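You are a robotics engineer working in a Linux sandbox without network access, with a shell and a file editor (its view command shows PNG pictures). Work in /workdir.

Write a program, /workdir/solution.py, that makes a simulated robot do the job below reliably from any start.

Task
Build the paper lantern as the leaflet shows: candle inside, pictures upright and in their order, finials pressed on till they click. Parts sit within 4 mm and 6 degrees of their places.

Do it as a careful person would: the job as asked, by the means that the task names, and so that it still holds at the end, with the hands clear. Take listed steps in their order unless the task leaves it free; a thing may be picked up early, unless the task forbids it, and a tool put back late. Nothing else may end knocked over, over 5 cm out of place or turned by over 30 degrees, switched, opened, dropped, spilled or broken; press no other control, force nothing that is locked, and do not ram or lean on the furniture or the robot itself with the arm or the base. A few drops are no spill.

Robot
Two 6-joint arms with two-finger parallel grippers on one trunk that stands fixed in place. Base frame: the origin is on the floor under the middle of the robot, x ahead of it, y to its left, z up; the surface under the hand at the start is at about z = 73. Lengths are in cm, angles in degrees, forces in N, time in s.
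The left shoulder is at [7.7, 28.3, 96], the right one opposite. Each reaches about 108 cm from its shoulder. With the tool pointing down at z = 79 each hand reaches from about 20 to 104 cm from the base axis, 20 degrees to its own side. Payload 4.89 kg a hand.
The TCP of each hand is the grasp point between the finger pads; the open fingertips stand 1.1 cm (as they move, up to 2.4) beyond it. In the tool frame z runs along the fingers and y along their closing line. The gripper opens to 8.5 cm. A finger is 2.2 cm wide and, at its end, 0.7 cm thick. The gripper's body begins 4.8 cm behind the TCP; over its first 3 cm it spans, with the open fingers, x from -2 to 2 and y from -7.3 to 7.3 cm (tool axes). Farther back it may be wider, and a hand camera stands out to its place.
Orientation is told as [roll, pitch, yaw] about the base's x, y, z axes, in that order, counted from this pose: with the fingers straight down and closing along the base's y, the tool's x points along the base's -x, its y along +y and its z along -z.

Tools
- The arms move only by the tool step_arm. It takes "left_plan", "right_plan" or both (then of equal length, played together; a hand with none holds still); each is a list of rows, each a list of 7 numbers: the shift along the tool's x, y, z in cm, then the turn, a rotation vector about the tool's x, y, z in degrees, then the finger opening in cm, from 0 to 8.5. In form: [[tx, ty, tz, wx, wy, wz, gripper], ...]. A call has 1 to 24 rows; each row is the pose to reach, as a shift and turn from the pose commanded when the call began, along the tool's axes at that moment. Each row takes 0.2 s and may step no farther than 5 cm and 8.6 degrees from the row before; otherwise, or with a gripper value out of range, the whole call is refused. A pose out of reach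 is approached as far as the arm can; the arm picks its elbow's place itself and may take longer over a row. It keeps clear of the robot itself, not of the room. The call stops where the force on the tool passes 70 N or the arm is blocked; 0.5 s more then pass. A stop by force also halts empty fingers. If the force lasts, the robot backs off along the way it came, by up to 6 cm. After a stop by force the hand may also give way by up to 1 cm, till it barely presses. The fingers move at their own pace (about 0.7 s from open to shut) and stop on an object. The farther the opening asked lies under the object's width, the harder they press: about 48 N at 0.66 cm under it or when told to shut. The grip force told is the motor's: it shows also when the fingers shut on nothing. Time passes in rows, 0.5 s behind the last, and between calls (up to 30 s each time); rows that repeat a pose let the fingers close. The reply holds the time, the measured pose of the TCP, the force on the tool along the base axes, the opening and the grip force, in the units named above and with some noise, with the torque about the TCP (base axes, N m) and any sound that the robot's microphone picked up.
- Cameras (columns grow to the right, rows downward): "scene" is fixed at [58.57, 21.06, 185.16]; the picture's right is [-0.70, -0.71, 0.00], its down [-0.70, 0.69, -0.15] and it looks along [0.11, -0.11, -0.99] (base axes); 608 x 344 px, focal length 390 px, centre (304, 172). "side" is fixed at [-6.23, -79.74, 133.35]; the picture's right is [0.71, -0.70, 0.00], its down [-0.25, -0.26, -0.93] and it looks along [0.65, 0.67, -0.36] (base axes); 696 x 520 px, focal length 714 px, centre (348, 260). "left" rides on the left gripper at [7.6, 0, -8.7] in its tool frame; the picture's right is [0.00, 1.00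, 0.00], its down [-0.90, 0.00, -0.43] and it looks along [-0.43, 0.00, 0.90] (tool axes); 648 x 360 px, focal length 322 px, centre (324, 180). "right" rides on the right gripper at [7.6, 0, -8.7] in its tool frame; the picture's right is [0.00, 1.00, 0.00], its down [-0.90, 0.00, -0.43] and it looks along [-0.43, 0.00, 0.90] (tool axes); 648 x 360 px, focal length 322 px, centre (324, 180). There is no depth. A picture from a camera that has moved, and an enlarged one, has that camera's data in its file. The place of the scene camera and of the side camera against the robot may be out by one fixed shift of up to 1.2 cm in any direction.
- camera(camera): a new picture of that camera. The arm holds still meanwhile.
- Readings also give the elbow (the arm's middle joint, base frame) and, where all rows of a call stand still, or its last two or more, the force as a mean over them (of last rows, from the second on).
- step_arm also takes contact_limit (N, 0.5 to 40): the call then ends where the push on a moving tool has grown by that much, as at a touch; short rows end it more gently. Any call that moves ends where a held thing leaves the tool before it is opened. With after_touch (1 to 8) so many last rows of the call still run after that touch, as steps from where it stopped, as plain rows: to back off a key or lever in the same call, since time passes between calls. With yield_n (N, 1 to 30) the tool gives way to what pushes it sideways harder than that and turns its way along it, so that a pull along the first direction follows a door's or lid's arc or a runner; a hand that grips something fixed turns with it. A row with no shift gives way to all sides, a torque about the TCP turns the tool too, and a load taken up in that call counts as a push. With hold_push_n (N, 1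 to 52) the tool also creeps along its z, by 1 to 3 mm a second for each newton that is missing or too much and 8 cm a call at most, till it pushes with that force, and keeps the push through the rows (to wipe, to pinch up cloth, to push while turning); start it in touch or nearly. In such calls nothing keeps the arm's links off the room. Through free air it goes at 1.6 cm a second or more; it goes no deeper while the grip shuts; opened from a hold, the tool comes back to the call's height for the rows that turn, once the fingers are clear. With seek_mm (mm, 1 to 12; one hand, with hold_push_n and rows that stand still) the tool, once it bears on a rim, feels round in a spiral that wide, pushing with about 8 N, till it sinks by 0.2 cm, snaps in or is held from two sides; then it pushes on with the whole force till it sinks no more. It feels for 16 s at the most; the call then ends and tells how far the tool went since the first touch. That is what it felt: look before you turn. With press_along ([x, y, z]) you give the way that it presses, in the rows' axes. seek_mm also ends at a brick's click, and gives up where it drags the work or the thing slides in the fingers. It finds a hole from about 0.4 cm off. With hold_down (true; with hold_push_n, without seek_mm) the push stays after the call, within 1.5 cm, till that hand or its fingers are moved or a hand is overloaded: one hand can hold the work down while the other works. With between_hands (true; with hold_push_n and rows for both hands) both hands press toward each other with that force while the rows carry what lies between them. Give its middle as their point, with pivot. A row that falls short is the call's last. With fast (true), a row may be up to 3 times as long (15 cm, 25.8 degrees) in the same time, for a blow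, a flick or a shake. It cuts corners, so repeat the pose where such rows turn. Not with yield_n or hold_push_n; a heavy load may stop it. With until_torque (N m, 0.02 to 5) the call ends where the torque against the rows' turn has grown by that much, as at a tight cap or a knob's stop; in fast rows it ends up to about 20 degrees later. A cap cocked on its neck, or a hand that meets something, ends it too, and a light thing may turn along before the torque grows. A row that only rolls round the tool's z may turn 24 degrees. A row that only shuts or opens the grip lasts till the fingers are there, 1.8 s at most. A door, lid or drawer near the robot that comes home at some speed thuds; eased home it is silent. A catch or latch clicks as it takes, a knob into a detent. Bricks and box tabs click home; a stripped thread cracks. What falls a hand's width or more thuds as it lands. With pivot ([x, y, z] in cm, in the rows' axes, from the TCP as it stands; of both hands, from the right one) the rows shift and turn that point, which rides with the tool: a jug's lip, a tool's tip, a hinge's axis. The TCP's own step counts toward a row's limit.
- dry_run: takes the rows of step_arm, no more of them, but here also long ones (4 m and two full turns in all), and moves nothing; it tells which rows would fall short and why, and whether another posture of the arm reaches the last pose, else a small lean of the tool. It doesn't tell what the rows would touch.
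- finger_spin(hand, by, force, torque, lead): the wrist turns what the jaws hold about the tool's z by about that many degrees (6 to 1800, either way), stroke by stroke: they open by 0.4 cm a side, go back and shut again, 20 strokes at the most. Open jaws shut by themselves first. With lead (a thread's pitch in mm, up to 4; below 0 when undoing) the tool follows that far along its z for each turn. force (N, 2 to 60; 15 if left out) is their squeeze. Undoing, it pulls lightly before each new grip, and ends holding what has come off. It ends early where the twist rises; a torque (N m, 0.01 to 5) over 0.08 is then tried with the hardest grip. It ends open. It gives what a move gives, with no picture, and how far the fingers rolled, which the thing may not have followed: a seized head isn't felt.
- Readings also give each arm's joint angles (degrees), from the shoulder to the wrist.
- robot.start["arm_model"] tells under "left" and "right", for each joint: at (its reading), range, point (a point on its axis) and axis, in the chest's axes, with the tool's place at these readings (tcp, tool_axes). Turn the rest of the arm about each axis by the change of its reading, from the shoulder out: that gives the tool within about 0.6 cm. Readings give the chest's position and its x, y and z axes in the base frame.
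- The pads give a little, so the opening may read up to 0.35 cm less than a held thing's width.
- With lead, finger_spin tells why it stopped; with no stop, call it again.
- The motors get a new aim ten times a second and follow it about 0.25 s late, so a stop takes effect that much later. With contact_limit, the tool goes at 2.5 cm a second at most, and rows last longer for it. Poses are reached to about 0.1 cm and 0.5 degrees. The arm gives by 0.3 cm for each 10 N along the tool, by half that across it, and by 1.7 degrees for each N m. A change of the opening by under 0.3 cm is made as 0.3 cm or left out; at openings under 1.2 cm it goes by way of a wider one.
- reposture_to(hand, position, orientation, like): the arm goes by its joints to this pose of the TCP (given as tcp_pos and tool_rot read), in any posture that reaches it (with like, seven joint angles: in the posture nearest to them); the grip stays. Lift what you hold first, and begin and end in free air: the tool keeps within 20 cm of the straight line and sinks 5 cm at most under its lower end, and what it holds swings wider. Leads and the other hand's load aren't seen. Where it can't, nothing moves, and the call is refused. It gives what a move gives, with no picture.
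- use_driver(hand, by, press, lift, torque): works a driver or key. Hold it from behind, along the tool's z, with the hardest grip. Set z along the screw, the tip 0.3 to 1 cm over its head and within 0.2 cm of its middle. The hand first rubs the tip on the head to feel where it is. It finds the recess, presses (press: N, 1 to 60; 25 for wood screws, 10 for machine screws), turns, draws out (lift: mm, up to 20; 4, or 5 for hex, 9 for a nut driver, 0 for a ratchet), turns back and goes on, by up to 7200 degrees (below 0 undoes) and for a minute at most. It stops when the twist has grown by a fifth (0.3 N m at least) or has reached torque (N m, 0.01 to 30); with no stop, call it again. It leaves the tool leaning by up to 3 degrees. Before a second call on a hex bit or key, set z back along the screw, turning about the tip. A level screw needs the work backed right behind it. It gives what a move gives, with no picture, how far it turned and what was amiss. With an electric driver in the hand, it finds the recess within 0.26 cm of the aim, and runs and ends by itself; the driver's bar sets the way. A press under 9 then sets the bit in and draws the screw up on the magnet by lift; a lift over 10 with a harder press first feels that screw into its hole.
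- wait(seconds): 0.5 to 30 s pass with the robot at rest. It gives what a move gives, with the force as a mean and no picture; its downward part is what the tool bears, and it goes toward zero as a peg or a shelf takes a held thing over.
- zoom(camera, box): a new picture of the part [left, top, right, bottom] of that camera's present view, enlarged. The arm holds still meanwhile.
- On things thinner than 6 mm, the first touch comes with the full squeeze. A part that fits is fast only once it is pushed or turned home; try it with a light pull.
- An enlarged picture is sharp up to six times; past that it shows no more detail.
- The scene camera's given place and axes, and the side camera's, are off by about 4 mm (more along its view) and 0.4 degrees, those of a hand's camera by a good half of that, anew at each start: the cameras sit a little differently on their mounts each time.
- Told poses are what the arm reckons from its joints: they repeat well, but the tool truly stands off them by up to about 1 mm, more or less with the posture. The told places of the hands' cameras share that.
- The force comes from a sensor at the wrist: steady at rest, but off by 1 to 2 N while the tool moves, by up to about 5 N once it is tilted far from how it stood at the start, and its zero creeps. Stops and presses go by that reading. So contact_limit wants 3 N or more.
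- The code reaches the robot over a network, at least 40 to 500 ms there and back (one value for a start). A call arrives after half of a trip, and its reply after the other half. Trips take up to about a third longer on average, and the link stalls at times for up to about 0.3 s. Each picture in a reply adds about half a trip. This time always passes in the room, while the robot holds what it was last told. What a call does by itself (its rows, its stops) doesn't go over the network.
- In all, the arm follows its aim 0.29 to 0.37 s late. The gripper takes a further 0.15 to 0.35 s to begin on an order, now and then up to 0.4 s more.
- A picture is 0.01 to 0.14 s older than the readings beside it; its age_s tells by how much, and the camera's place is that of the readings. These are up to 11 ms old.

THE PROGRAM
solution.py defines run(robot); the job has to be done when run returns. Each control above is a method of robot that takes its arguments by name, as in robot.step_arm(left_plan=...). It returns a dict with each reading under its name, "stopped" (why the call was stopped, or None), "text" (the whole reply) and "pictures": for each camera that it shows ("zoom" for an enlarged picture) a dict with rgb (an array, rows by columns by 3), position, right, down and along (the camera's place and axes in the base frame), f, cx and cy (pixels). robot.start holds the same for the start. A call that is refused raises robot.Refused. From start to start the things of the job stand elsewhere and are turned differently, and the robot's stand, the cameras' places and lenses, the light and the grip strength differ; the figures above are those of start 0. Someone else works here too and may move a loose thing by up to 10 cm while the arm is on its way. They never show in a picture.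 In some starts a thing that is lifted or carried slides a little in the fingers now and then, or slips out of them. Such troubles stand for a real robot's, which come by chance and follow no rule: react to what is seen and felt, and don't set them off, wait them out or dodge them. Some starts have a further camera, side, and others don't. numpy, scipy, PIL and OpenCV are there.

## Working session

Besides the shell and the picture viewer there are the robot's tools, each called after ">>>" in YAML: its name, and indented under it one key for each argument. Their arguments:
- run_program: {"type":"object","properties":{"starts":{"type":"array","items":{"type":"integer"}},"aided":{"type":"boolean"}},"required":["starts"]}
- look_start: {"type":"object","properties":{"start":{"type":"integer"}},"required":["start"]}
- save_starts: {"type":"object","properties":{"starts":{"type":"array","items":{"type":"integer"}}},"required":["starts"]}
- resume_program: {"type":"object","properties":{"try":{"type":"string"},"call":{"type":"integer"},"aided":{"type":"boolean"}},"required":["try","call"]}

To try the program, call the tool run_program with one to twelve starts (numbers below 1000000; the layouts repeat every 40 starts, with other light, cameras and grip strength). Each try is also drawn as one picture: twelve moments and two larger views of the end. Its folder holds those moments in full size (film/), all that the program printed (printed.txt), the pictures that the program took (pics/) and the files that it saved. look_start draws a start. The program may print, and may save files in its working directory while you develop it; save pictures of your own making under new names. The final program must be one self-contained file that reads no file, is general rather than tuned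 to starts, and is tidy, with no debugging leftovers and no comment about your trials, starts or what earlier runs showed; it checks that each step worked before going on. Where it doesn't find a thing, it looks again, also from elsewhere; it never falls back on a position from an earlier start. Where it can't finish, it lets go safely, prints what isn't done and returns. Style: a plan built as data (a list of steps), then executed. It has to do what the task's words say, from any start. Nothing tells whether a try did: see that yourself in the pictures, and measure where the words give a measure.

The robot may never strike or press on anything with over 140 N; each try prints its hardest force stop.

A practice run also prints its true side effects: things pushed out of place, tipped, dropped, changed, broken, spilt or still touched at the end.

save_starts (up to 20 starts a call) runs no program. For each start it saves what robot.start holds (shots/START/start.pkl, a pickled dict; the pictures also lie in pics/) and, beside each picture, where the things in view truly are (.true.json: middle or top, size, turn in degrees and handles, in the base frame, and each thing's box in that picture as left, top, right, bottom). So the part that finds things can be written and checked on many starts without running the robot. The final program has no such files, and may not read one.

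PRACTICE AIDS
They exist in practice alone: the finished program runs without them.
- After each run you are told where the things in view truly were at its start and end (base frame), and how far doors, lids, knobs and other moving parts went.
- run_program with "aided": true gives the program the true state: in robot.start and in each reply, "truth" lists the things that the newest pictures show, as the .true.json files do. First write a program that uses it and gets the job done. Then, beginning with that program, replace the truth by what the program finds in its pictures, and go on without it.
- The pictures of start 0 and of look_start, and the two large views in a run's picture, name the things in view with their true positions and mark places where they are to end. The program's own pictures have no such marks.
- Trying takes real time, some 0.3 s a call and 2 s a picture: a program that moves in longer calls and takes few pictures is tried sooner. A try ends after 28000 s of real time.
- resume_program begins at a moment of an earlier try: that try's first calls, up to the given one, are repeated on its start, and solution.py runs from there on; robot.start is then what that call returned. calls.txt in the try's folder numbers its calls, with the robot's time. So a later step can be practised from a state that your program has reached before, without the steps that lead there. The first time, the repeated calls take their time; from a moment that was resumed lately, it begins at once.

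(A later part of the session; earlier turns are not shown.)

View /workdir/dev/a.png

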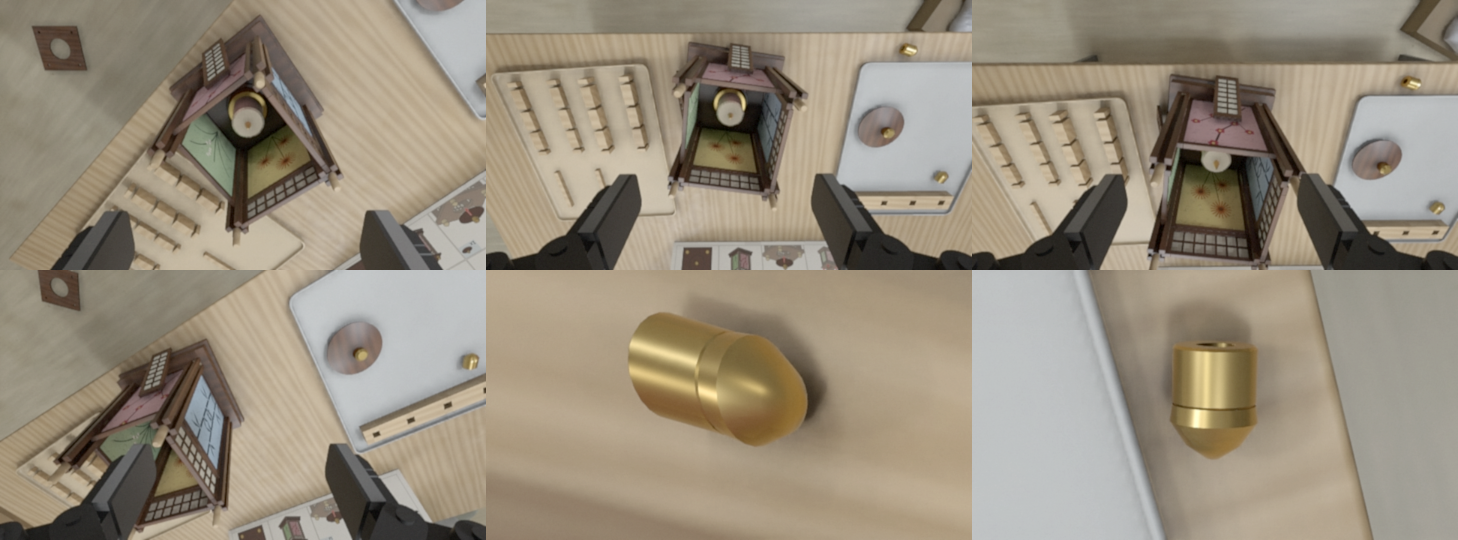

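```bash
cd /workdir; wc -l src/*.py; cat dev/build.sh; cat src/a_geometry.py src/b_shapes.py
```

```text
   196 src/a_geometry.py
   223 src/b_shapes.py
   376 src/c_vision.py
   311 src/d_arms.py
   333 src/e_survey.py
   119 src/f_holds.py
   422 src/g_joining.py
   165 src/h_plan.py
  2145 total
#!/bin/bash
# usage: build.sh [extra files appended after the harness]
cd /workdir; cat src/[a-z]_*.py "$@" > solution.py; python -m py_compile solution.py && rm -rf __pycache__ && wc -l solution.py
"""Builds the paper lantern of the leaflet with two arms.

One hand carries each part while the other hand's camera watches it, so that the part and
its seat are measured together just before they are joined.  Lengths are cm, angles degrees.
"""
import collections
import functools
import itertools
import math
import re

import cv2
import numpy as np
from scipy.ndimage import gaussian_filter1d, maximum_filter
from scipy.spatial.transform import Rotation

X, Y, Z = np.eye(3)


# ---------------------------------------------------------------- poses

def pose(position=(0, 0, 0), axes=None):
    T = np.eye(4)
    T[:3, 3] = position
    if axes is not None:
        T[:3, :3] = axes
    return T


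def turn(axis, degrees):
    return pose(axes=Rotation.from_rotvec(np.multiply(axis, degrees), degrees=True).as_matrix())


def upright(position, yaw=0.0):
    return pose(position) @ turn(Z, yaw)


def nudge(six):
    """A small motion: three shifts, then a rotation vector."""
    return pose(six[:3], Rotation.from_rotvec(six[3:], degrees=True).as_matrix())


def inverse(T):
    return pose(-T[:3, :3].T @ T[:3, 3], T[:3, :3].T)


def rigid(T):
    """The pose without the rounding errors that its axes have gathered."""
    left, _, right = np.linalg.svd(T[:3, :3])
    return pose(T[:3, 3], left @ right)


def difference(A, B):
    """The six numbers of the motion from A to B, in A's axes."""
    D = inverse(A) @ B
    return np.r_[D[:3, 3], Rotation.from_matrix(D[:3, :3]).as_rotvec(degrees=True)]


def apart(A, B):
    six = difference(A, B)
    return np.linalg.norm(six[:3]), np.linalg.norm(six[3:])


def apply(T, points):
    return np.asarray(points, float) @ T[:3, :3].T + T[:3, 3]


def raised(T, height):
    return pose(Z * height) @ T


def yaw_of(T):
    return math.degrees(math.atan2(T[1, 0], T[0, 0]))


def tilt_of(T):
    return math.degrees(math.acos(min(1.0, max(-1.0, T[2, 2]))))


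def lies(T):
    return 10 < tilt_of(T) < 170


def unit(v):
    return v / (np.linalg.norm(v, axis=-1, keepdims=True) + 1e-12)


def direction(degrees):
    return np.array([math.cos(math.radians(degrees)), math.sin(math.radians(degrees)), 0.0])


FINGERS_DOWN = pose(axes=np.diag([-1.0, 1.0, -1.0]))


def hand_pose(position, yaw, lean=0.0, roll=0.0):
    """Fingers down, then leaning towards the heading yaw; a negative lean lifts the camera."""
    return upright(position, yaw) @ turn(X, roll) @ turn(Y, -lean) @ FINGERS_DOWN


# ---------------------------------------------------------------- the arms' build

SHOULDER = np.array([6.0, 42.0, 96.0])
UPPER_ARM, FOREARM, SIDE_STEP, WRIST, HAND = 42.5, 39.2, 13.4, 10.0, 24.2
JOINT_RANGE = np.array([[-120, 120], [-60, 105], [14, 150], [10, 255], [22, 158], [-171, 171]], float)
MIRROR = {"left": np.eye(4), "right": np.diag([1.0, -1.0, 1.0, 1.0])}
CAMERA_SINE = 0.43
CAMERA_COSINE = math.sqrt(1 - CAMERA_SINE ** 2)
CAMERA = pose([7.6, 0, -8.7], np.array([[0, 1, 0], [-CAMERA_COSINE, 0, -CAMERA_SINE],
                                        [-CAMERA_SINE, 0, CAMERA_COSINE]]).T)
VIEW_SIZE, VIEW_FOCAL = np.array([648.0, 360.0]), 321.5


def cross(a, b):
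    return np.array([a[1] * b[2] - a[2] * b[1], a[2] * b[0] - a[0] * b[2], a[0] * b[1] - a[1] * b[0]])


def forward(side, joints):
    """The tool's pose and the arm's links as balls (x, y, z, radius)."""
    q = np.radians(joints)
    out = np.array([math.cos(q[0]), -math.sin(q[0]), 0.0])
    across = cross(Z, out)

    def ray(angle):
        return Z * math.cos(angle) + out * math.sin(angle)

    bend = q[1] + q[2] - q[3] + math.pi / 2
    link = ray(bend)
    along = ray(bend + math.pi / 2) * math.sin(q[4]) - across * math.cos(q[4])
    elbow = SHOULDER + UPPER_ARM * ray(q[1])
    first = elbow + FOREARM * ray(q[1] + q[2])
    second = first - SIDE_STEP * across
    third = second + WRIST * link
    x = -link * math.cos(q[5]) + cross(along, link) * math.sin(q[5])
    T = pose(third + HAND * along, np.array([x, cross(along, x), along]).T)
    balls = [(*(elbow + (first - elbow) * s), 5.0) for s in np.linspace(0, 1, 8)]
    balls += [(*(SHOULDER + (elbow - SHOULDER) * s - 13.7 * across), 7.0) for s in (0.5, 0.75, 1.0)]
    balls += [(*p, 4.8) for p in (first + 1.5 * across, (first + second) / 2, second, second - 2 * link,
                                  (second + third) / 2, third, third - 2 * along)]
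    M = MIRROR[side]
    return M @ T @ M, np.array(balls) @ M


def joints_for(side, T):
    """The elbow-up joint angles that reach T with some room to spare, or None."""
    T = MIRROR[side] @ T @ MIRROR[side]
    x, along = T[:3, 0], T[:3, 2]
    third = T[:3, 3] - HAND * along - SHOULDER
    spread = math.hypot(third[0], third[1])
    if spread < SIDE_STEP + 1:
        return None
    heading = math.atan2(third[1], third[0]) + math.asin(SIDE_STEP / spread)
    out = np.array([math.cos(heading), math.sin(heading), 0.0])
    bend = math.atan2(-along[2], along @ out)
    link = Z * math.cos(bend) + out * math.sin(bend)
    first = third - WRIST * link
    reach, rise = first @ out, first[2]
    cosine = (reach ** 2 + rise ** 2 - UPPER_ARM ** 2 - FOREARM ** 2) / (2 * UPPER_ARM * FOREARM)
    if abs(cosine) > 1:
        return None
    elbow = math.acos(cosine)
    lift = math.atan2(reach, rise) - math.atan2(FOREARM * math.sin(elbow), UPPER_ARM + FOREARM * cosine)
    q = np.degrees([-heading, lift, elbow, lift + elbow + math.pi / 2 - bend,
                    math.acos(min(1.0, max(-1.0, -along @ cross(Z, out)))),
                    math.atan2(x @ cross(along, link), -x @ link)])
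    return q if np.all((q >= JOINT_RANGE[:, 0]) & (q <= JOINT_RANGE[:, 1])) else None


def fingertip(opening):
    """How far the fingertips stand beyond the TCP at this opening."""
    return 2.4 - 5.7 * (1 - math.sqrt(1 - ((opening / 2 - 0.6) / 5.7) ** 2))


@functools.lru_cache(64)
def hand_balls(opening):
    """The gripper and its camera as balls in the tool's frame."""
    half, tip = opening / 2, fingertip(opening)
    balls = [(8.3, 0, -9.8, 2.0), (5.4, 0, -11.3, 1.0), (-3.9, 0, -9.6, 1.9)]
    balls += [(0, 0, z, 3.9) for z in (-11.5, -14.5, -17.5, -20.5)]
    balls += [(2.5 * math.cos(a), 2.5 * math.sin(a), -9.2, 1.4) for a in np.arange(8) * math.pi / 4]
    balls += [(0, y, -6.8, 2.1) for y in (-2, 0, 2)]
    for s in (-1, 1):
        balls += [(x, s * (half + 0.35), tip - 0.35, 0.35) for x in (-0.72, 0, 0.72)]
        balls += [(x, s * (half + 0.55), tip - z, 0.55) for x in (-0.55, 0.55) for z in (1.3, 2.2, 3.1)]
        knuckle, elbow = np.array([half + 1.5, tip - 4.9]), np.array([5.3 + 0.1 * half, -7.2 - 0.2 * half])
        balls += [(0, s * y, z, 1.35) for y, z in np.linspace(knuckle, elbow, 4)]
        balls += [(x, s * y, z, 0.7) for x in (-1.25, 1.25)
                  for y, z in np.linspace([half + 0.7, tip - 4.6], [1.6, -6.5], 3)]
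    return np.array(balls)


def moved_balls(T, balls):
    return np.c_[apply(T, balls[:, :3]), balls[:, 3]]


def ball_gap(a, b):
    return (np.linalg.norm(a[:, None, :3] - b[None, :, :3], axis=2) - a[:, 3:] - b[:, 3]).min()


# ---------------------------------------------------------------- shapes

def block(x, y, z):
    """A solid between three pairs of bounds: middle, half sizes, corner radius."""
    low, high = np.array([x, y, z], float).T
    return [*(low + high) / 2, *(high - low) / 2, 0.0]


def drum(radius, z):
    return [0, 0, (z[0] + z[1]) / 2, radius, radius, (z[1] - z[0]) / 2, radius]


def outline(solid, grow=0.0):
    """Points whose hull is the solid."""
    if solid[6]:
        around = [(solid[6] + grow) * direction(angle) for angle in range(0, 360, 20)]
    else:
        around = [(x * (solid[3] + grow), y * (solid[4] + grow), 0) for x in (-1, 1) for y in (-1, 1)]
    return np.vstack([np.add(around, solid[:3] + side * (solid[5] + grow) * Z) for side in (-1, 1)])


def edge_row(point, tangent, face, other_face, smooth=False, shade=0):
    """A point of an edge between two faces; shade is -1 where it is darker beyond the first."""
    return [*point, *tangent, *face, *other_face, float(smooth), shade]


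def spaced(half, spacing):
    count = max(1, round(2 * half / spacing))
    return (np.arange(count) + 0.5) / count * 2 * half - half


def block_edges(solid, spacing=0.5, keep=lambda point, axis: True):
    middle, half, axes, rows = np.array(solid[:3]), solid[3:6], np.eye(3), []
    for k in range(3):
        i, j = (k + 1) % 3, (k + 2) % 3
        for a, b, s in itertools.product((-1, 1), (-1, 1), spaced(half[k], spacing)):
            point = middle + a * half[i] * axes[i] + b * half[j] * axes[j] + s * axes[k]
            if keep(point, k):
                rows.append(edge_row(point, axes[k], a * axes[i], b * axes[j]))
    return rows


def lathe_edges(profile, spacing=0.3, facets=48, creases=()):
    """The edges of a turned body; the profile runs upward over its outside as (radius, height)."""
    profile, rows, step = np.array(profile, float), [], 360 / facets
    runs = np.diff(profile, axis=0)
    normals = unit(np.c_[runs[:, 1], -runs[:, 0]])

    def spun(pair, angle):
        return pair[0] * direction(angle) + pair[1] * Z

    for angle in np.arange(facets) * step:
        for k, (run, normal) in enumerate(zip(runs, normals)):
            if k and profile[k, 0] > 0:
                rows.append(edge_row(spun(profile[k], angle), direction(angle + 90), spun(normals[k - 1], angle),
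                                     spun(normal, angle), smooth=k not in creases))
            if run[1] > 0.2:
                rows += [edge_row(spun(profile[k] + run / 2 + s * unit(run), angle), spun(unit(run), angle),
                                  spun(normal, angle - step / 2), spun(normal, angle + step / 2), smooth=True)
                         for s in spaced(np.linalg.norm(run) / 2, spacing)]
    return rows


def round_hole(x, y, z, radius, count, shade=0):
    return [edge_row(np.array([x, y, z]) + radius * direction(a), direction(a + 90), Z, -direction(a), shade=shade)
            for a in np.arange(count) * 360 / count]


def square_hole(x, y, z, half):
    return [edge_row(np.array([x, y, z]) + half * (direction(a) + s * direction(a + 90)), direction(a + 90),
                     Z, -direction(a), shade=-1) for a in (0, 90, 180, 270) for s in (-0.6, -0.2, 0.2, 0.6)]


class Shape:
    """A body's solids, which block hands and sight, and the edges that a camera can see of it."""

    def __init__(self, solids, edges=()):
        self.solids = np.array(solids, float)
        self.edges = np.array(edges, float).reshape(-1, 14)
        low = (self.solids[:, :3] - self.solids[:, 3:6]).min(0)
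        high = (self.solids[:, :3] + self.solids[:, 3:6]).max(0)
        self.middle = (low + high) / 2
        self.corners = outline(np.array(block(*zip(low, high))))

    def balls(self):
        """Balls that cover the body while it is carried."""
        rows = []
        for solid in self.solids:
            radius = max(0.8, min(solid[3:6]))
            spans = [np.linspace(-max(h - radius, 0), max(h - radius, 0), max(1, math.ceil(h / radius - 0.01)))
                     for h in solid[3:6]]
            rows += [(*(solid[:3] + p), radius) for p in itertools.product(*spans)]
        return np.array(rows)


PITCH, DECK, TENON, POST_TOP, PIN_TOP = 5.5, 3.0, 1.8, 18.8, 21.0
PANEL_HEIGHT, STRIP_HEIGHT = 13.4, 3.4
CORNERS = [(PITCH, PITCH), (-PITCH, PITCH), (-PITCH, -PITCH), (PITCH, -PITCH)]


def plinth_shape():
    foot, body = block((-8, 8), (-8, 8), (0, 1.2)), block((-7.5, 7.5), (-7.5, 7.5), (1.2, DECK))
    edges = block_edges(foot, 1.6, lambda p, k: p[2] > 1.1) + block_edges(body, 1.0, lambda p, k: p[2] > DECK - 0.1)
    return Shape([foot, body, drum(3.0, (DECK, DECK + 0.7))],
                 edges + [row for x, y in CORNERS for row in square_hole(x, y, DECK, 0.635)])


def post_shape():
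    ribs = [block(x, y, (TENON, POST_TOP)) for x in ((-0.9, -0.31), (0.31, 0.9)) for y in ((-0.9, -0.31), (0.31, 0.9))]
    tenon = block((-0.625, 0.625), (-0.625, 0.625), (0.1, TENON))
    edges = block_edges(tenon, 0.3, lambda p, k: k == 2)
    edges += [edge_row(0.52 * direction(a) + s * direction(a + 90), direction(a + 90), unit(direction(a) - Z), -Z, True)
              for a in (0, 90, 180, 270) for s in (-0.3, 0, 0.3)]
    for rib in ribs:
        edges += block_edges(rib, 0.8, lambda p, k: k == 2 and max(abs(p[:2])) > 0.8)
        edges += block_edges(rib, 0.3, lambda p, k: k < 2 and (p[2] > TENON + 1 or max(abs(p[:2])) > 0.8))
    edges += lathe_edges([(0.39, POST_TOP), (0.39, PIN_TOP - 0.2), (0.27, PIN_TOP), (0, PIN_TOP)], 0.3, 16, creases=(2,))
    core, pin = block((-0.4, 0.4), (-0.4, 0.4), (TENON, POST_TOP)), drum(0.39, (POST_TOP, PIN_TOP))
    return Shape(ribs + [core, tenon, pin], edges)


def pane_shape(height):
    body = block((-5, 5), (-0.25, 0.25), (0, height))
    return Shape([body], block_edges(body, 0.5, lambda p, k: k != 1) + block_edges(body, 0.17, lambda p, k: k == 1))


def frame_shape():
    body = block((-7.5, 7.5), (-7.5, 7.5), (0, 1))
    return Shape([body], block_edges(body, 0.8) + round_hole(0, 0, 1, 3.5, 32)
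                 + [row for x, y in CORNERS for row in round_hole(x, y, 1, 0.43, 10, shade=-1)])


def tray_shape(x, y, extras):
    """A tray with a low rim between these bounds, and what is fixed in it."""
    rims = [block(x, (v - 0.3, v + 0.3), (0, 1)) for v in y] + [block((v - 0.3, v + 0.3), y, (0, 1)) for v in x]
    edges = block_edges(block(x, y, (0, 0.9)), 2.0, lambda p, k: p[2] > 0.8)
    return Shape([block(x, y, (0, TRAY_FLOOR))] + rims + extras, edges)


TABLE, TRAY_FLOOR = 73.0, 0.4
FINIAL_RADIUS, FINIAL_LENGTH = 0.9, 2.4
LID_PLUG, LID_TOP, KNOB_TOP = 0.6, 0.9, 3.6
PLINTH, POST, FRAME = plinth_shape(), post_shape(), frame_shape()
PANEL, STRIP = pane_shape(PANEL_HEIGHT), pane_shape(STRIP_HEIGHT)
HOLDER = Shape([drum(2.5, (0, 2.2))],
               lathe_edges([(0, 0), (2.48, 0), (2.48, 2.18), (0, 2.18)]) + round_hole(0, 0, 2.2, 2.0, 36))
CANDLE = Shape([drum(1.9, (0, 6.0)), drum(0.35, (6.0, 8.0))],
               lathe_edges([(0, 0), (1.9, 0), (1.9, 5.85), (1.75, 6.0), (0, 6.0)], creases=(2,)))
FINIAL = Shape([drum(FINIAL_RADIUS, (0, 1.8)), drum(0.55, (1.8, FINIAL_LENGTH))],
               lathe_edges([(0, 0), (0.82, 0), (FINIAL_RADIUS, 0.08), (FINIAL_RADIUS, 1.18), (0.95, 1.58), (0.64, 2.06),
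                            (0.12, FINIAL_LENGTH), (0, FINIAL_LENGTH)], 0.15, 36, creases=(1, 3))
               + [edge_row(0.39 * direction(a), direction(a + 90), -Z, -direction(a), shade=-1)
                  for a in range(0, 360, 15)])
LID = Shape([drum(3.4, (0, LID_PLUG)), drum(4.1, (LID_PLUG, LID_TOP)), drum(0.9, (2.0, KNOB_TOP))],
            lathe_edges([(0, LID_PLUG), (4.1, LID_PLUG), (4.1, LID_TOP), (0, LID_TOP)], creases=(2,))
            + lathe_edges([(0.9, 2.0), (0.9, 3.2), (0.6, KNOB_TOP), (0, KNOB_TOP)], 0.3, 24, creases=(2,)))
STAND = tray_shape((-28.45, 3.4), (-13.38, 13.38), [block((-1.7, 1.7), (-11, 11), (TRAY_FLOOR, 2.3))])
RACK = tray_shape((-2.7, 29.8), (-19.6, 7.0),
                  [block((-1.3, 13.3), (y - 0.9, y + 0.9), (TRAY_FLOOR, top))
                   for y, top in ((3.35, 3.4), (-3.35, 3.4), (-9.45, 2.0), (-16.15, 2.0))]
                  + [block((17.2, 26.0), (y - 0.45, y + 0.45), (TRAY_FLOOR, 1.4)) for y in (-7.4, -15.6)])


class Thing:
    def __init__(self, name, shape, T):
        self.name, self.shape, self.T = name, shape, T

    def middle(self):
        return apply(self.T, self.shape.middle)

    def corners(self):
        return apply(self.T, self.shape.corners)


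def placed(things, motion):
    return [Thing(thing.name, thing.shape, motion @ thing.T) for thing in things]


class Solids:
    """The solids of some things where they stand, for tests of room and of sight."""

    def __init__(self, things):
        rows = [(inverse(t.T @ pose(s[:3])), s[3:6], s[6]) for t in things for s in t.shape.solids]
        self.into = np.array([r[0] for r in rows]).reshape(-1, 4, 4)
        self.half = np.array([r[1] for r in rows]).reshape(-1, 1, 3)
        self.radius = np.array([r[2] for r in rows]).reshape(-1, 1)

    def local(self, points):
        return points @ self.into[:, :3, :3].transpose(0, 2, 1) + self.into[:, None, :3, 3]

    def gaps(self, balls):
        """For each ball, its distance from the nearest solid."""
        over = np.abs(self.local(balls[:, :3])) - self.half
        x, y, z = over[..., 0] + self.radius, over[..., 1] + self.radius, over[..., 2]
        flat = np.hypot(np.maximum(x, 0), np.maximum(y, 0)) + np.minimum(np.maximum(x, y), 0) - self.radius
        distance = np.hypot(np.maximum(flat, 0), np.maximum(z, 0)) + np.minimum(np.maximum(flat, z), 0)
        return distance.min(0, initial=99.0) - balls[:, 3]

    def gap(self, balls):
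        return self.gaps(balls).min()

    def hide(self, points, eye, grow=0.0):
        """For each point, whether a solid stands between it and the eye."""
        start = self.local(points)
        run = self.local(eye[None]) - start
        run[np.abs(run) < 1e-9] = 1e-9
        half = self.half + grow - 0.3 * self.radius[..., None] * (X + Y) * (grow < 0)
        a, b = (-half - start) / run, (half - start) / run
        enter, leave = np.minimum(a, b).max(2), np.maximum(a, b).min(2)
        return ((enter < leave) & (leave > 0) & (enter < 1)).any(0)


def balls_hide(balls, points, eye, grow=0.15):
    balls = balls[np.linalg.norm(balls[:, :3] - eye, axis=1) > balls[:, 3] + 1.0]
    run = points - eye
    length = np.linalg.norm(run, axis=1, keepdims=True)
    centres = balls[:, :3] - eye
    along = run / length @ centres.T
    nearest = np.clip(along, 0, length)
    return ((centres ** 2).sum(1) - 2 * along * nearest + nearest ** 2 < (balls[:, 3] + grow) ** 2).any(1)
```

```bash
cd /workdir; cat src/c_vision.py
```

```text
# ---------------------------------------------------------------- pictures

class Picture:
    """A hand camera's picture, with the robot's own parts that stood in view as balls."""

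    def __init__(self, arm, data, position, robot_balls):
        self.arm, self.balls, self.shift = arm, robot_balls, np.zeros(3)
        self.rgb = np.asarray(data["rgb"], np.float32)
        self.focal, self.centre = data["f"], np.array([data["cx"], data["cy"]])
        axes = Rotation.from_matrix(np.column_stack([data["right"], data["down"], data["along"]])).as_matrix()
        self.hand = pose(position, axes @ CAMERA[:3, :3].T)

    def camera(self):
        return pose(self.shift) @ self.hand @ CAMERA @ self.arm.mount

    def eye(self):
        return self.camera()[:3, 3]

    def pixels(self, points):
        seen = apply(inverse(self.camera()), points)
        return self.centre + self.focal * seen[..., :2] / np.maximum(seen[..., 2:], 0.01)

    def covers(self, points, border=3):
        uv = self.pixels(points)
        return np.all((uv > border) & (uv < np.array(self.rgb.shape[1::-1]) - border), axis=-1)

    def colours(self, points):
        """The colours at a two-dimensional array of points."""
        uv = np.clip(self.pixels(points) - 0.5, -9, 9999).astype(np.float32)
        return cv2.remap(self.rgb, uv[..., 0], uv[..., 1], cv2.INTER_LINEAR, borderMode=cv2.BORDER_REPLICATE)

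    def free(self, known):
        """1 at the pixels that show neither the robot nor the known things, else 0."""
        free = np.ones(self.rgb.shape[:2], np.uint8)
        for ball, seen in zip(self.balls, apply(inverse(self.camera()), self.balls[:, :3])):
            if seen[2] > ball[3] + 1:
                u, v = np.clip(self.pixels(ball[:3]), -9999, 9999)
                radius = self.focal * (ball[3] + 0.2) * np.linalg.norm(seen) / seen[2] ** 2
                cv2.circle(free, (int(u), int(v)), int(radius), 0, -1)
        for thing in known:
            for solid in thing.shape.solids:
                points = apply(thing.T, outline(solid, 0.25))
                if points[:, 2].max() > TABLE + TRAY_FLOOR + 0.3 and apply(inverse(self.camera()), points)[:, 2].min() > 1:
                    cv2.fillConvexPoly(free, cv2.convexHull(np.clip(self.pixels(points), -9999, 9999).astype(np.int32)), 0)
        return free.astype(np.float32)

    def ridges(self, known):
        """For each pixel, the way that an edge runs there as a doubled angle, and whether it is free."""
        smooth, free = cv2.GaussianBlur(self.rgb, (0, 0), 0.8), self.free(known)
        gx, gy = (cv2.Sobel(smooth, cv2.CV_32F, *order, scale=0.125) for order in ((1, 0), (0, 1)))
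        power = (gx ** 2 + gy ** 2).mean(2) + (0.045 * (smooth.mean(2) + 25)) ** 2
        field = np.dstack([(gy ** 2 - gx ** 2).mean(2) / power, -2 * (gx * gy).mean(2) / power])
        return np.dstack([cv2.GaussianBlur(field, (0, 0), 0.9) * free[..., None], free])


def facing_edges(things, eye, others=None):
    """The edges of the things that show from the eye, in the base frame."""
    rows = np.vstack([np.c_[apply(t.T, t.shape.edges[:, :3]),
                            (t.shape.edges[:, 3:12].reshape(-1, 3) @ t.T[:3, :3].T).reshape(-1, 9),
                            t.shape.edges[:, 12:]] for t in things])
    sight = unit(eye - rows[:, :3])
    first, second = (sight * rows[:, 6:9]).sum(1), (sight * rows[:, 9:12]).sum(1)
    keep = np.where(rows[:, 12] > 0, first * second < 0, np.maximum(first, second) > 0.02)
    keep &= np.abs((sight * rows[:, 3:6]).sum(1)) < 0.985
    rows, sight = rows[keep], sight[keep]
    lifted = rows[:, :3] + 0.03 * (rows[:, 6:9] + rows[:, 9:12])
    hidden = Solids(things).hide(lifted, eye, -0.02)
    if others is not None:
        hidden |= others.hide(lifted + 0.2 * sight, eye)
    return rows[~hidden]


# ---------------------------------------------------------------- searching the table

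def sweep(picture, things, known, xs, ys, yaws):
    """How well the things' edges match the picture, and how much of them shows, by yaw and place."""
    match, shown = np.zeros((2, len(yaws), len(xs), len(ys)), np.float32)
    ridges, into, tile = picture.ridges(known), inverse(picture.camera()), 40
    for i, j in itertools.product(range(0, len(xs), tile), range(0, len(ys), tile)):
        places = np.stack(np.meshgrid(xs[i:i + tile], ys[j:j + tile], [0.0], indexing="ij"), -1)[:, :, 0]
        middle = places.mean((0, 1))
        if not picture.covers(middle + things[0].middle(), -40):
            continue
        shifts = ((places - middle).reshape(-1, 3) @ into[:3, :3].T).astype(np.float32)
        for k, yaw in enumerate(yaws):
            rows = facing_edges(placed(things, upright(middle, yaw)), picture.eye())
            rows = rows[np.random.default_rng(0).permutation(len(rows))[:120]]
            run = unit(picture.pixels(rows[:, :3] + 0.1 * rows[:, 3:6]) - picture.pixels(rows[:, :3]))
            x, y, z = shifts.T[:, :, None] + apply(into, rows[:, :3]).T[:, None].astype(np.float32)
            scale = np.float32(picture.focal) / np.maximum(z, 1)
            u, v = (w * scale + np.float32(centre - 0.5) for w, centre in zip((x, y), picture.centre))
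            found = cv2.remap(ridges, u, v, cv2.INTER_NEAREST).reshape(len(shifts), -1)
            weights = np.zeros((len(rows), 3, 2), np.float32)
            weights[:, 0, 0], weights[:, 1, 0] = run[:, 0] ** 2 - run[:, 1] ** 2, 2 * run[:, 0] * run[:, 1]
            weights[:, 2, 1] = 1
            sums = (found @ weights.reshape(-1, 2) / len(rows)).T.reshape(2, *places.shape[:2])
            match[k, i:i + tile, j:j + tile], shown[k, i:i + tile, j:j + tile] = sums
    return match, shown


def likely_places(pictures, things, known, area, yaws=(0,), step=0.3, count=4):
    """The poses in the area (x, x, y, y) at which the things match best, with their merits."""
    xs, ys = np.arange(area[0], area[1], step), np.arange(area[2], area[3], step)
    match, shown = 0, 0.5
    for picture in pictures:
        one, seen = sweep(picture, things, known, xs, ys, yaws)
        match, shown = match + (one + maximum_filter(one, (1, 3, 3))) / 2, shown + seen
    merit = match / shown
    best = merit.max(0)
    peaks = np.argwhere(best == maximum_filter(best, 1 + 2 * int(1.5 / step)))
    peaks = peaks[np.argsort(-best[tuple(peaks.T)])[:count]]
    return [(upright([xs[i], ys[j], 0], yaws[merit[:, i, j].argmax()]), float(best[i, j])) for i, j in peaks]


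def pose_merits(views, rows, axes, places):
    """How well the edges match the views (picture, ridges) in each of many poses."""
    match, shown = 0, 0.15 * len(rows) * len(views)
    for picture, ridges in views:
        into = inverse(picture.camera())
        R, origin = (into[:3, :3] @ axes).astype(np.float32), apply(into, places).astype(np.float32)
        (x, y, z), (dx, dy, dz) = np.moveaxis([R @ rows[:, :3].T + origin[..., None], R @ rows[:, 3:6].T], 2, 1)
        eye = -np.einsum("nji,nj->ni", R, origin)
        first, second = (eye @ face.T - (rows[:, :3] * face).sum(1) for face in (rows[:, 6:9], rows[:, 9:12]))
        u, v = x / np.maximum(z, 1), y / np.maximum(z, 1)
        du, dv = dx - u * dz, dy - v * dz
        length = np.hypot(du, dv) + np.float32(1e-3)
        weight = np.where(rows[:, 12] > 0, first * second < 0, np.maximum(first, second) > 0) * length
        u, v = (w * np.float32(picture.focal) + np.float32(centre - 0.5) for w, centre in zip((u, v), picture.centre))
        found = cv2.remap(ridges, u, v, cv2.INTER_NEAREST)
        match += (weight * (found[..., 0] * (du ** 2 - dv ** 2) + found[..., 1] * 2 * du * dv) / length ** 2).sum(1)
        shown += (weight * found[..., 2]).sum(1)
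    return match / shown


def likely_poses(pictures, shape, known, rests, low, high, count=5):
    """Poses of any tilt, with the middle between low and high, in which the shape matches the pictures best."""
    random, size = np.random.default_rng(len(pictures)), 240000
    rows = shape.edges[random.permutation(len(shape.edges))[:100]].astype(np.float32)
    rows[:, :3] -= shape.middle
    turns = (Rotation.from_rotvec(random.uniform(0, 2 * math.pi, (size, 1)) * Z)
             * Rotation.from_rotvec(random.normal(size=(size, 3)) * random.uniform(0, 0.8, (size, 1)) * (X + Y))
             * Rotation.from_matrix(np.array(rests)[random.integers(len(rests), size=size), :3, :3]))
    places = low + np.subtract(high, low) * random.uniform(size=(size, 3)) ** (1, 1, 2)
    ridges, reach = [picture.ridges(known) for picture in pictures], np.linalg.norm(rows[:, :3], axis=1).max()
    for blur, keep in ((5, 6000), (4, 3000), (3, 1500), (2, 700), (1.2, 300), (0.7, 150), (0.4, 150)):
        views = [(picture, np.dstack([cv2.GaussianBlur(field[..., :2], (0, 0), blur) - cv2.blur(field[..., :2], (31, 31)),
                                      cv2.GaussianBlur(field[..., 2], (0, 0), blur)])) for picture, field in zip(pictures, ridges)]
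        merit = np.concatenate([pose_merits(views, rows, turns[k:k + 4000].as_matrix(), places[k:k + 4000])
                                for k in range(0, len(places), 4000)])
        best = np.argsort(-merit)[:keep]
        turns, places, merit = turns[best], places[best], merit[best]
        for _ in range(12):
            steps = 0.12 * blur * random.normal(size=(keep, 6)) * random.uniform(size=(keep, 1))
            tried, moved = Rotation.from_rotvec(1.5 * steps[:, 3:] / reach) * turns, places + steps[:, :3]
            better = np.maximum(pose_merits(views, rows, tried.as_matrix(), moved) - merit, 0)
            turns[better > 0], places[better > 0], merit = tried[better > 0], moved[better > 0], merit + better
    found = []
    for k in np.argsort(-merit):
        if all(np.linalg.norm(places[k] - apply(T, shape.middle)) > 1 for T in found):
            found.append(pose(places[k], turns[k].as_matrix()) @ pose(-shape.middle))
    return found[:count]


# ---------------------------------------------------------------- fitting shapes to pictures

class Trace:
    """The edges that one picture should show of some things, and the contrast found across them."""

    def __init__(self, picture, things, others, reach):
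        self.picture, eye = picture, picture.eye()
        rows = facing_edges(things, eye, others)
        rows = rows[picture.covers(rows[:, :3])]
        rows = rows[~balls_hide(picture.balls, rows[:, :3], eye)]
        self.points, self.count, sight = rows[:, :3], len(rows), unit(eye - rows[:, :3])
        self.across = unit(np.cross(sight, rows[:, 3:6]))
        self.across *= np.where((self.across * (rows[:, 9:12] + 1e-3 * rows[:, 6:9])).sum(1) < 0, -1, 1)[:, None]
        if self.count:
            self.grain = np.median(np.linalg.norm(eye - self.points, axis=1)) / picture.focal
            self.scan(np.cross(sight, self.across), rows[:, 13], reach)

    def scan(self, along, shade, reach):
        self.step = max(0.5 * self.grain, reach / 150)
        self.middle = math.ceil((reach + 4 * self.grain) / self.step)
        self.offsets = np.arange(-self.middle, self.middle + 1) * self.step
        line = self.points[:, None] + self.offsets[None, :, None] * self.across[:, None]
        width = max(1.5 * self.grain, 0.04)
        profile = np.mean([self.picture.colours(line + s * width * along[:, None]) for s in (-1, -0.5, 0, 0.5, 1)], 0)
        blur = max(0.9 * self.grain, 0.018) / self.step
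        slope = gaussian_filter1d(profile, blur, axis=1, order=1) * blur * 2.5
        self.slope = np.where(shade[:, None] == 0, np.linalg.norm(slope, axis=2) / 1.73,
                              np.maximum(slope.mean(2) * shade[:, None], 0))
        self.slope *= self.picture.covers(line, 1)
        level = gaussian_filter1d(profile.mean(2), 2 * blur, axis=1) + 25
        self.contrast = np.tanh(self.slope / level / 0.16)

    def rates(self, frame):
        """How far each edge moves across itself for each of the six motions in this frame."""
        arm, across = (self.points - frame[:3, 3]) @ frame[:3, :3], self.across @ frame[:3, :3]
        return np.c_[across, np.radians(np.cross(arm, across))]

    def peaks(self, window):
        """For each edge, the offset of the clearest contrast near it, and how clear that is."""
        window = max(window, 1.2 * self.grain)
        slope = self.slope
        crest = np.zeros(slope.shape, bool)
        crest[:, 1:-1] = (slope[:, 1:-1] > slope[:, :-2]) & (slope[:, 1:-1] >= slope[:, 2:])
        merit = crest * self.contrast * np.exp(-0.5 * (self.offsets / window) ** 2)
        i, k = np.arange(self.count), np.clip(merit.argmax(1), 1, slope.shape[1] - 2)
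        before, at, after = slope[i, k - 1], slope[i, k], slope[i, k + 1]
        fine = 0.5 * (before - after) / np.minimum(before - 2 * at + after, -1e-6)
        return self.offsets[k] + self.step * np.clip(fine, -1, 1), self.contrast[i, k] * crest[i, k]

    def weighed_peaks(self, window):
        offsets, clear = self.peaks(window)
        weights = clear ** 2 / (1 + (offsets / max(window, self.grain)) ** 2) ** 2
        return offsets, weights * min(1.0, 40 / self.count) / (0.04 ** 2 + self.grain ** 2)

    def agreement(self):
        offsets, clear = self.peaks(0.05)
        return float(np.mean(np.minimum(clear / 0.5, 1) * (np.abs(offsets) < max(0.06, 0.9 * self.grain))))


class Body:
    """Things that a fit moves as one.

    spread holds the likely size of the six motions in the frame, and search the range that is
    tried first.  After the fit, in_view counts the edges that the pictures should show, and
    agreement is the share of them that they confirm.
    """

    def __init__(self, things, frame, spread, search):
        self.things, self.origin, self.spread, self.search = things, frame, np.array(spread, float), search
        self.six, self.agreement, self.in_view = np.zeros(6), 0.0, 0

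    def frame(self):
        return pose(self.origin[:3, :3] @ self.six[:3]) @ self.origin

    def motion(self):
        return self.origin @ nudge(self.six) @ inverse(self.origin)

    def placed(self):
        return placed(self.things, self.motion())

    def accept(self, riders=()):
        """Moves the things, and those that ride on them, to where the fit has found them."""
        for thing in {*self.things, *riders}:
            thing.T = rigid(self.motion() @ thing.T)
        self.origin, self.six = self.frame(), np.zeros(6)

    def traces(self, pictures, others, reach):
        things = self.placed()
        found = [Trace(picture, things, others, reach) for picture in pictures]
        return [trace for trace in found if trace.count >= 6]

    def seek(self, pictures, others):
        size = max(np.linalg.norm(t.corners() - self.origin[:3, 3], axis=1).max() for t in self.things)
        for span in np.outer((1, 0.25), self.search):
            reach = np.linalg.norm(span[:3]) + 0.6 * size * math.radians(np.linalg.norm(span[3:]))
            found = self.traces(pictures, others, reach)
            if found:
                self.six += best_guess(found, self.frame(), span)


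def best_guess(found, frame, spread):
    """The motion within the spread that lays the most edges on contrast."""
    rates = [trace.rates(frame) for trace in found]
    random = np.random.default_rng(0)
    scale = np.sqrt(np.mean(np.vstack(rates) ** 2, axis=0))
    guesses, span = np.zeros((1, 6)), spread.copy()
    for children, keep in ((4000, 24), (160, 12), (160, 6), (160, 1)):
        offspring = guesses[:, None] + span * random.uniform(-1, 1, (len(guesses), children, 6))
        guesses = np.clip(np.vstack([guesses, offspring.reshape(-1, 6)]), -spread, spread)
        slack = 0.09 * np.linalg.norm(span * scale)
        merit = -0.03 * ((guesses / np.maximum(spread, 1e-6)) ** 2).sum(1)
        for trace, rate in zip(found, rates):
            contrast = gaussian_filter1d(maximum_filter(trace.contrast, (1, 1 + 2 * int(slack / trace.step))),
                                         max(0.5, slack / trace.step), axis=1)
            contrast -= contrast.mean(1, keepdims=True)
            contrast[:, [0, -1]] = 0
            k = np.clip(np.rint(guesses @ rate.T / trace.step) + trace.middle, 0, 2 * trace.middle).astype(int)
            merit += contrast[np.arange(trace.count), k].sum(1) / sum(t.count for t in found)
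        guesses, span = guesses[np.argsort(-merit)[:keep]], span / 2.5
    return guesses[0]


def solve(equations, spread, so_far):
    """The step of the unknowns that best meets (rates, offsets, weights), given their likely size."""
    rate, offset, weight = (np.concatenate(column) for column in zip(*equations))
    rate = rate * spread
    normal = rate.T @ (rate * weight[:, None]) + np.eye(len(spread))
    return spread * np.linalg.solve(normal, rate.T @ (weight * offset) - so_far / np.maximum(spread, 1e-6))


ARM_DOUBT = 0.06


def fit(pictures, bodies, others):
    """Moves the bodies till their edges lie on those in the pictures.

    The first picture's arm sets the scale of places; the other arm may stand a little off it.
    """
    own = [picture for picture in pictures if picture.arm is pictures[0].arm]
    foreign = [picture for picture in pictures if picture not in own]
    spread, shift = np.concatenate([body.spread for body in bodies] + [[2 * ARM_DOUBT] * 3]), np.zeros(3)

    def blockers(body):
        return others + [thing for rest in bodies if rest is not body for thing in rest.placed()]

    def equation(k, trace, window, moved):
        rate = np.zeros((trace.count, len(spread)))
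        rate[:, 6 * k:6 * k + 6] = trace.rates(bodies[k].frame())
        rate[:, -3:] = -trace.across * (trace.picture in foreign)
        offset, weight = trace.weighed_peaks(window)
        return rate, offset + rate[:, 6 * k:6 * k + 6] @ moved, weight

    def advance(equations):
        if equations:
            step = solve(equations, spread, np.concatenate([body.six for body in bodies] + [shift]))
            for k, body in enumerate(bodies):
                body.six += step[6 * k:6 * k + 6]
            shift[:] += step[-3:]
            for picture in foreign:
                picture.shift = shift

    for body in bodies:
        body.seek(pictures, Solids(blockers(body)))
    equations = []
    for (k, body), group in itertools.product(enumerate(bodies), (own, foreign) if foreign else ()):
        alone = Body(body.placed(), body.frame(), body.spread + (0.1, 0.1, 0.1, 0, 0, 0), (0.25, 0.25, 0.2, 0, 0, 0))
        fit(group, [alone], blockers(body))
        if alone.agreement > 0.5:
            equations += [equation(k, trace, 0.04, alone.six) for trace in alone.traces(group, Solids(blockers(body)), 0.12)]
    advance(equations)
    for window in (0.12, 0.08, 0.05, 0.035, 0.035)[bool(equations):]:
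        equations = []
        for k, body in enumerate(bodies):
            found = body.traces(pictures, Solids(blockers(body)), 3 * window)
            counts = [min(trace.count, 60) for trace in found]
            body.agreement = sum(n * trace.agreement() for n, trace in zip(counts, found)) / max(sum(counts), 16)
            body.in_view = sum(trace.count for trace in found)
            equations += [equation(k, trace, window, np.zeros(6)) for trace in found]
        advance(equations)
    for picture in foreign:
        picture.shift = np.zeros(3)


def calibrate(pictures, plinth, others):
    """Finds how each camera sits on its mount from many views of the plinth; gives each view's miss."""
    arms = list({picture.arm: 0 for picture in pictures})
    spread = np.r_[[5, 5, 0.05, 0, 0, 10], np.tile([0.3] * 6 + [ARM_DOUBT] * 3, len(arms))]
    total, misses = np.zeros(len(spread)), []
    for _ in range(4):
        equations, misses = [], []
        for picture in pictures:
            body = Body([plinth], plinth.T, [1, 1, 1, 0.5, 0.5, 2], [1, 1, 0.5, 0, 0, 2])
            fit([picture], [body], others)
            back, column = plinth.T @ inverse(body.placed()[0].T), 6 + 9 * arms.index(picture.arm)
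            for trace in body.traces([picture], Solids(others), 0.2) if body.agreement > 0.5 else []:
                offset, weight = trace.weighed_peaks(0.05)
                offset += ((trace.points - apply(back, trace.points)) * trace.across).sum(1)
                offset += trace.across @ total[column + 6:column + 9]
                rate = np.zeros((trace.count, len(spread)))
                rate[:, :6] = trace.rates(plinth.T)
                rate[:, column:column + 9] = np.c_[-trace.rates(picture.camera()), -trace.across]
                equations.append((rate, offset, weight))
                misses.append(math.sqrt(np.average(offset ** 2, weights=weight + 1e-9)))
        if not equations:
            break
        step = solve(equations, spread, total)
        total += step
        plinth.T = plinth.T @ nudge(step[:6])
        for k, arm in enumerate(arms):
            arm.mount = arm.mount @ nudge(step[6 + 9 * k:12 + 9 * k])
    return misses
```

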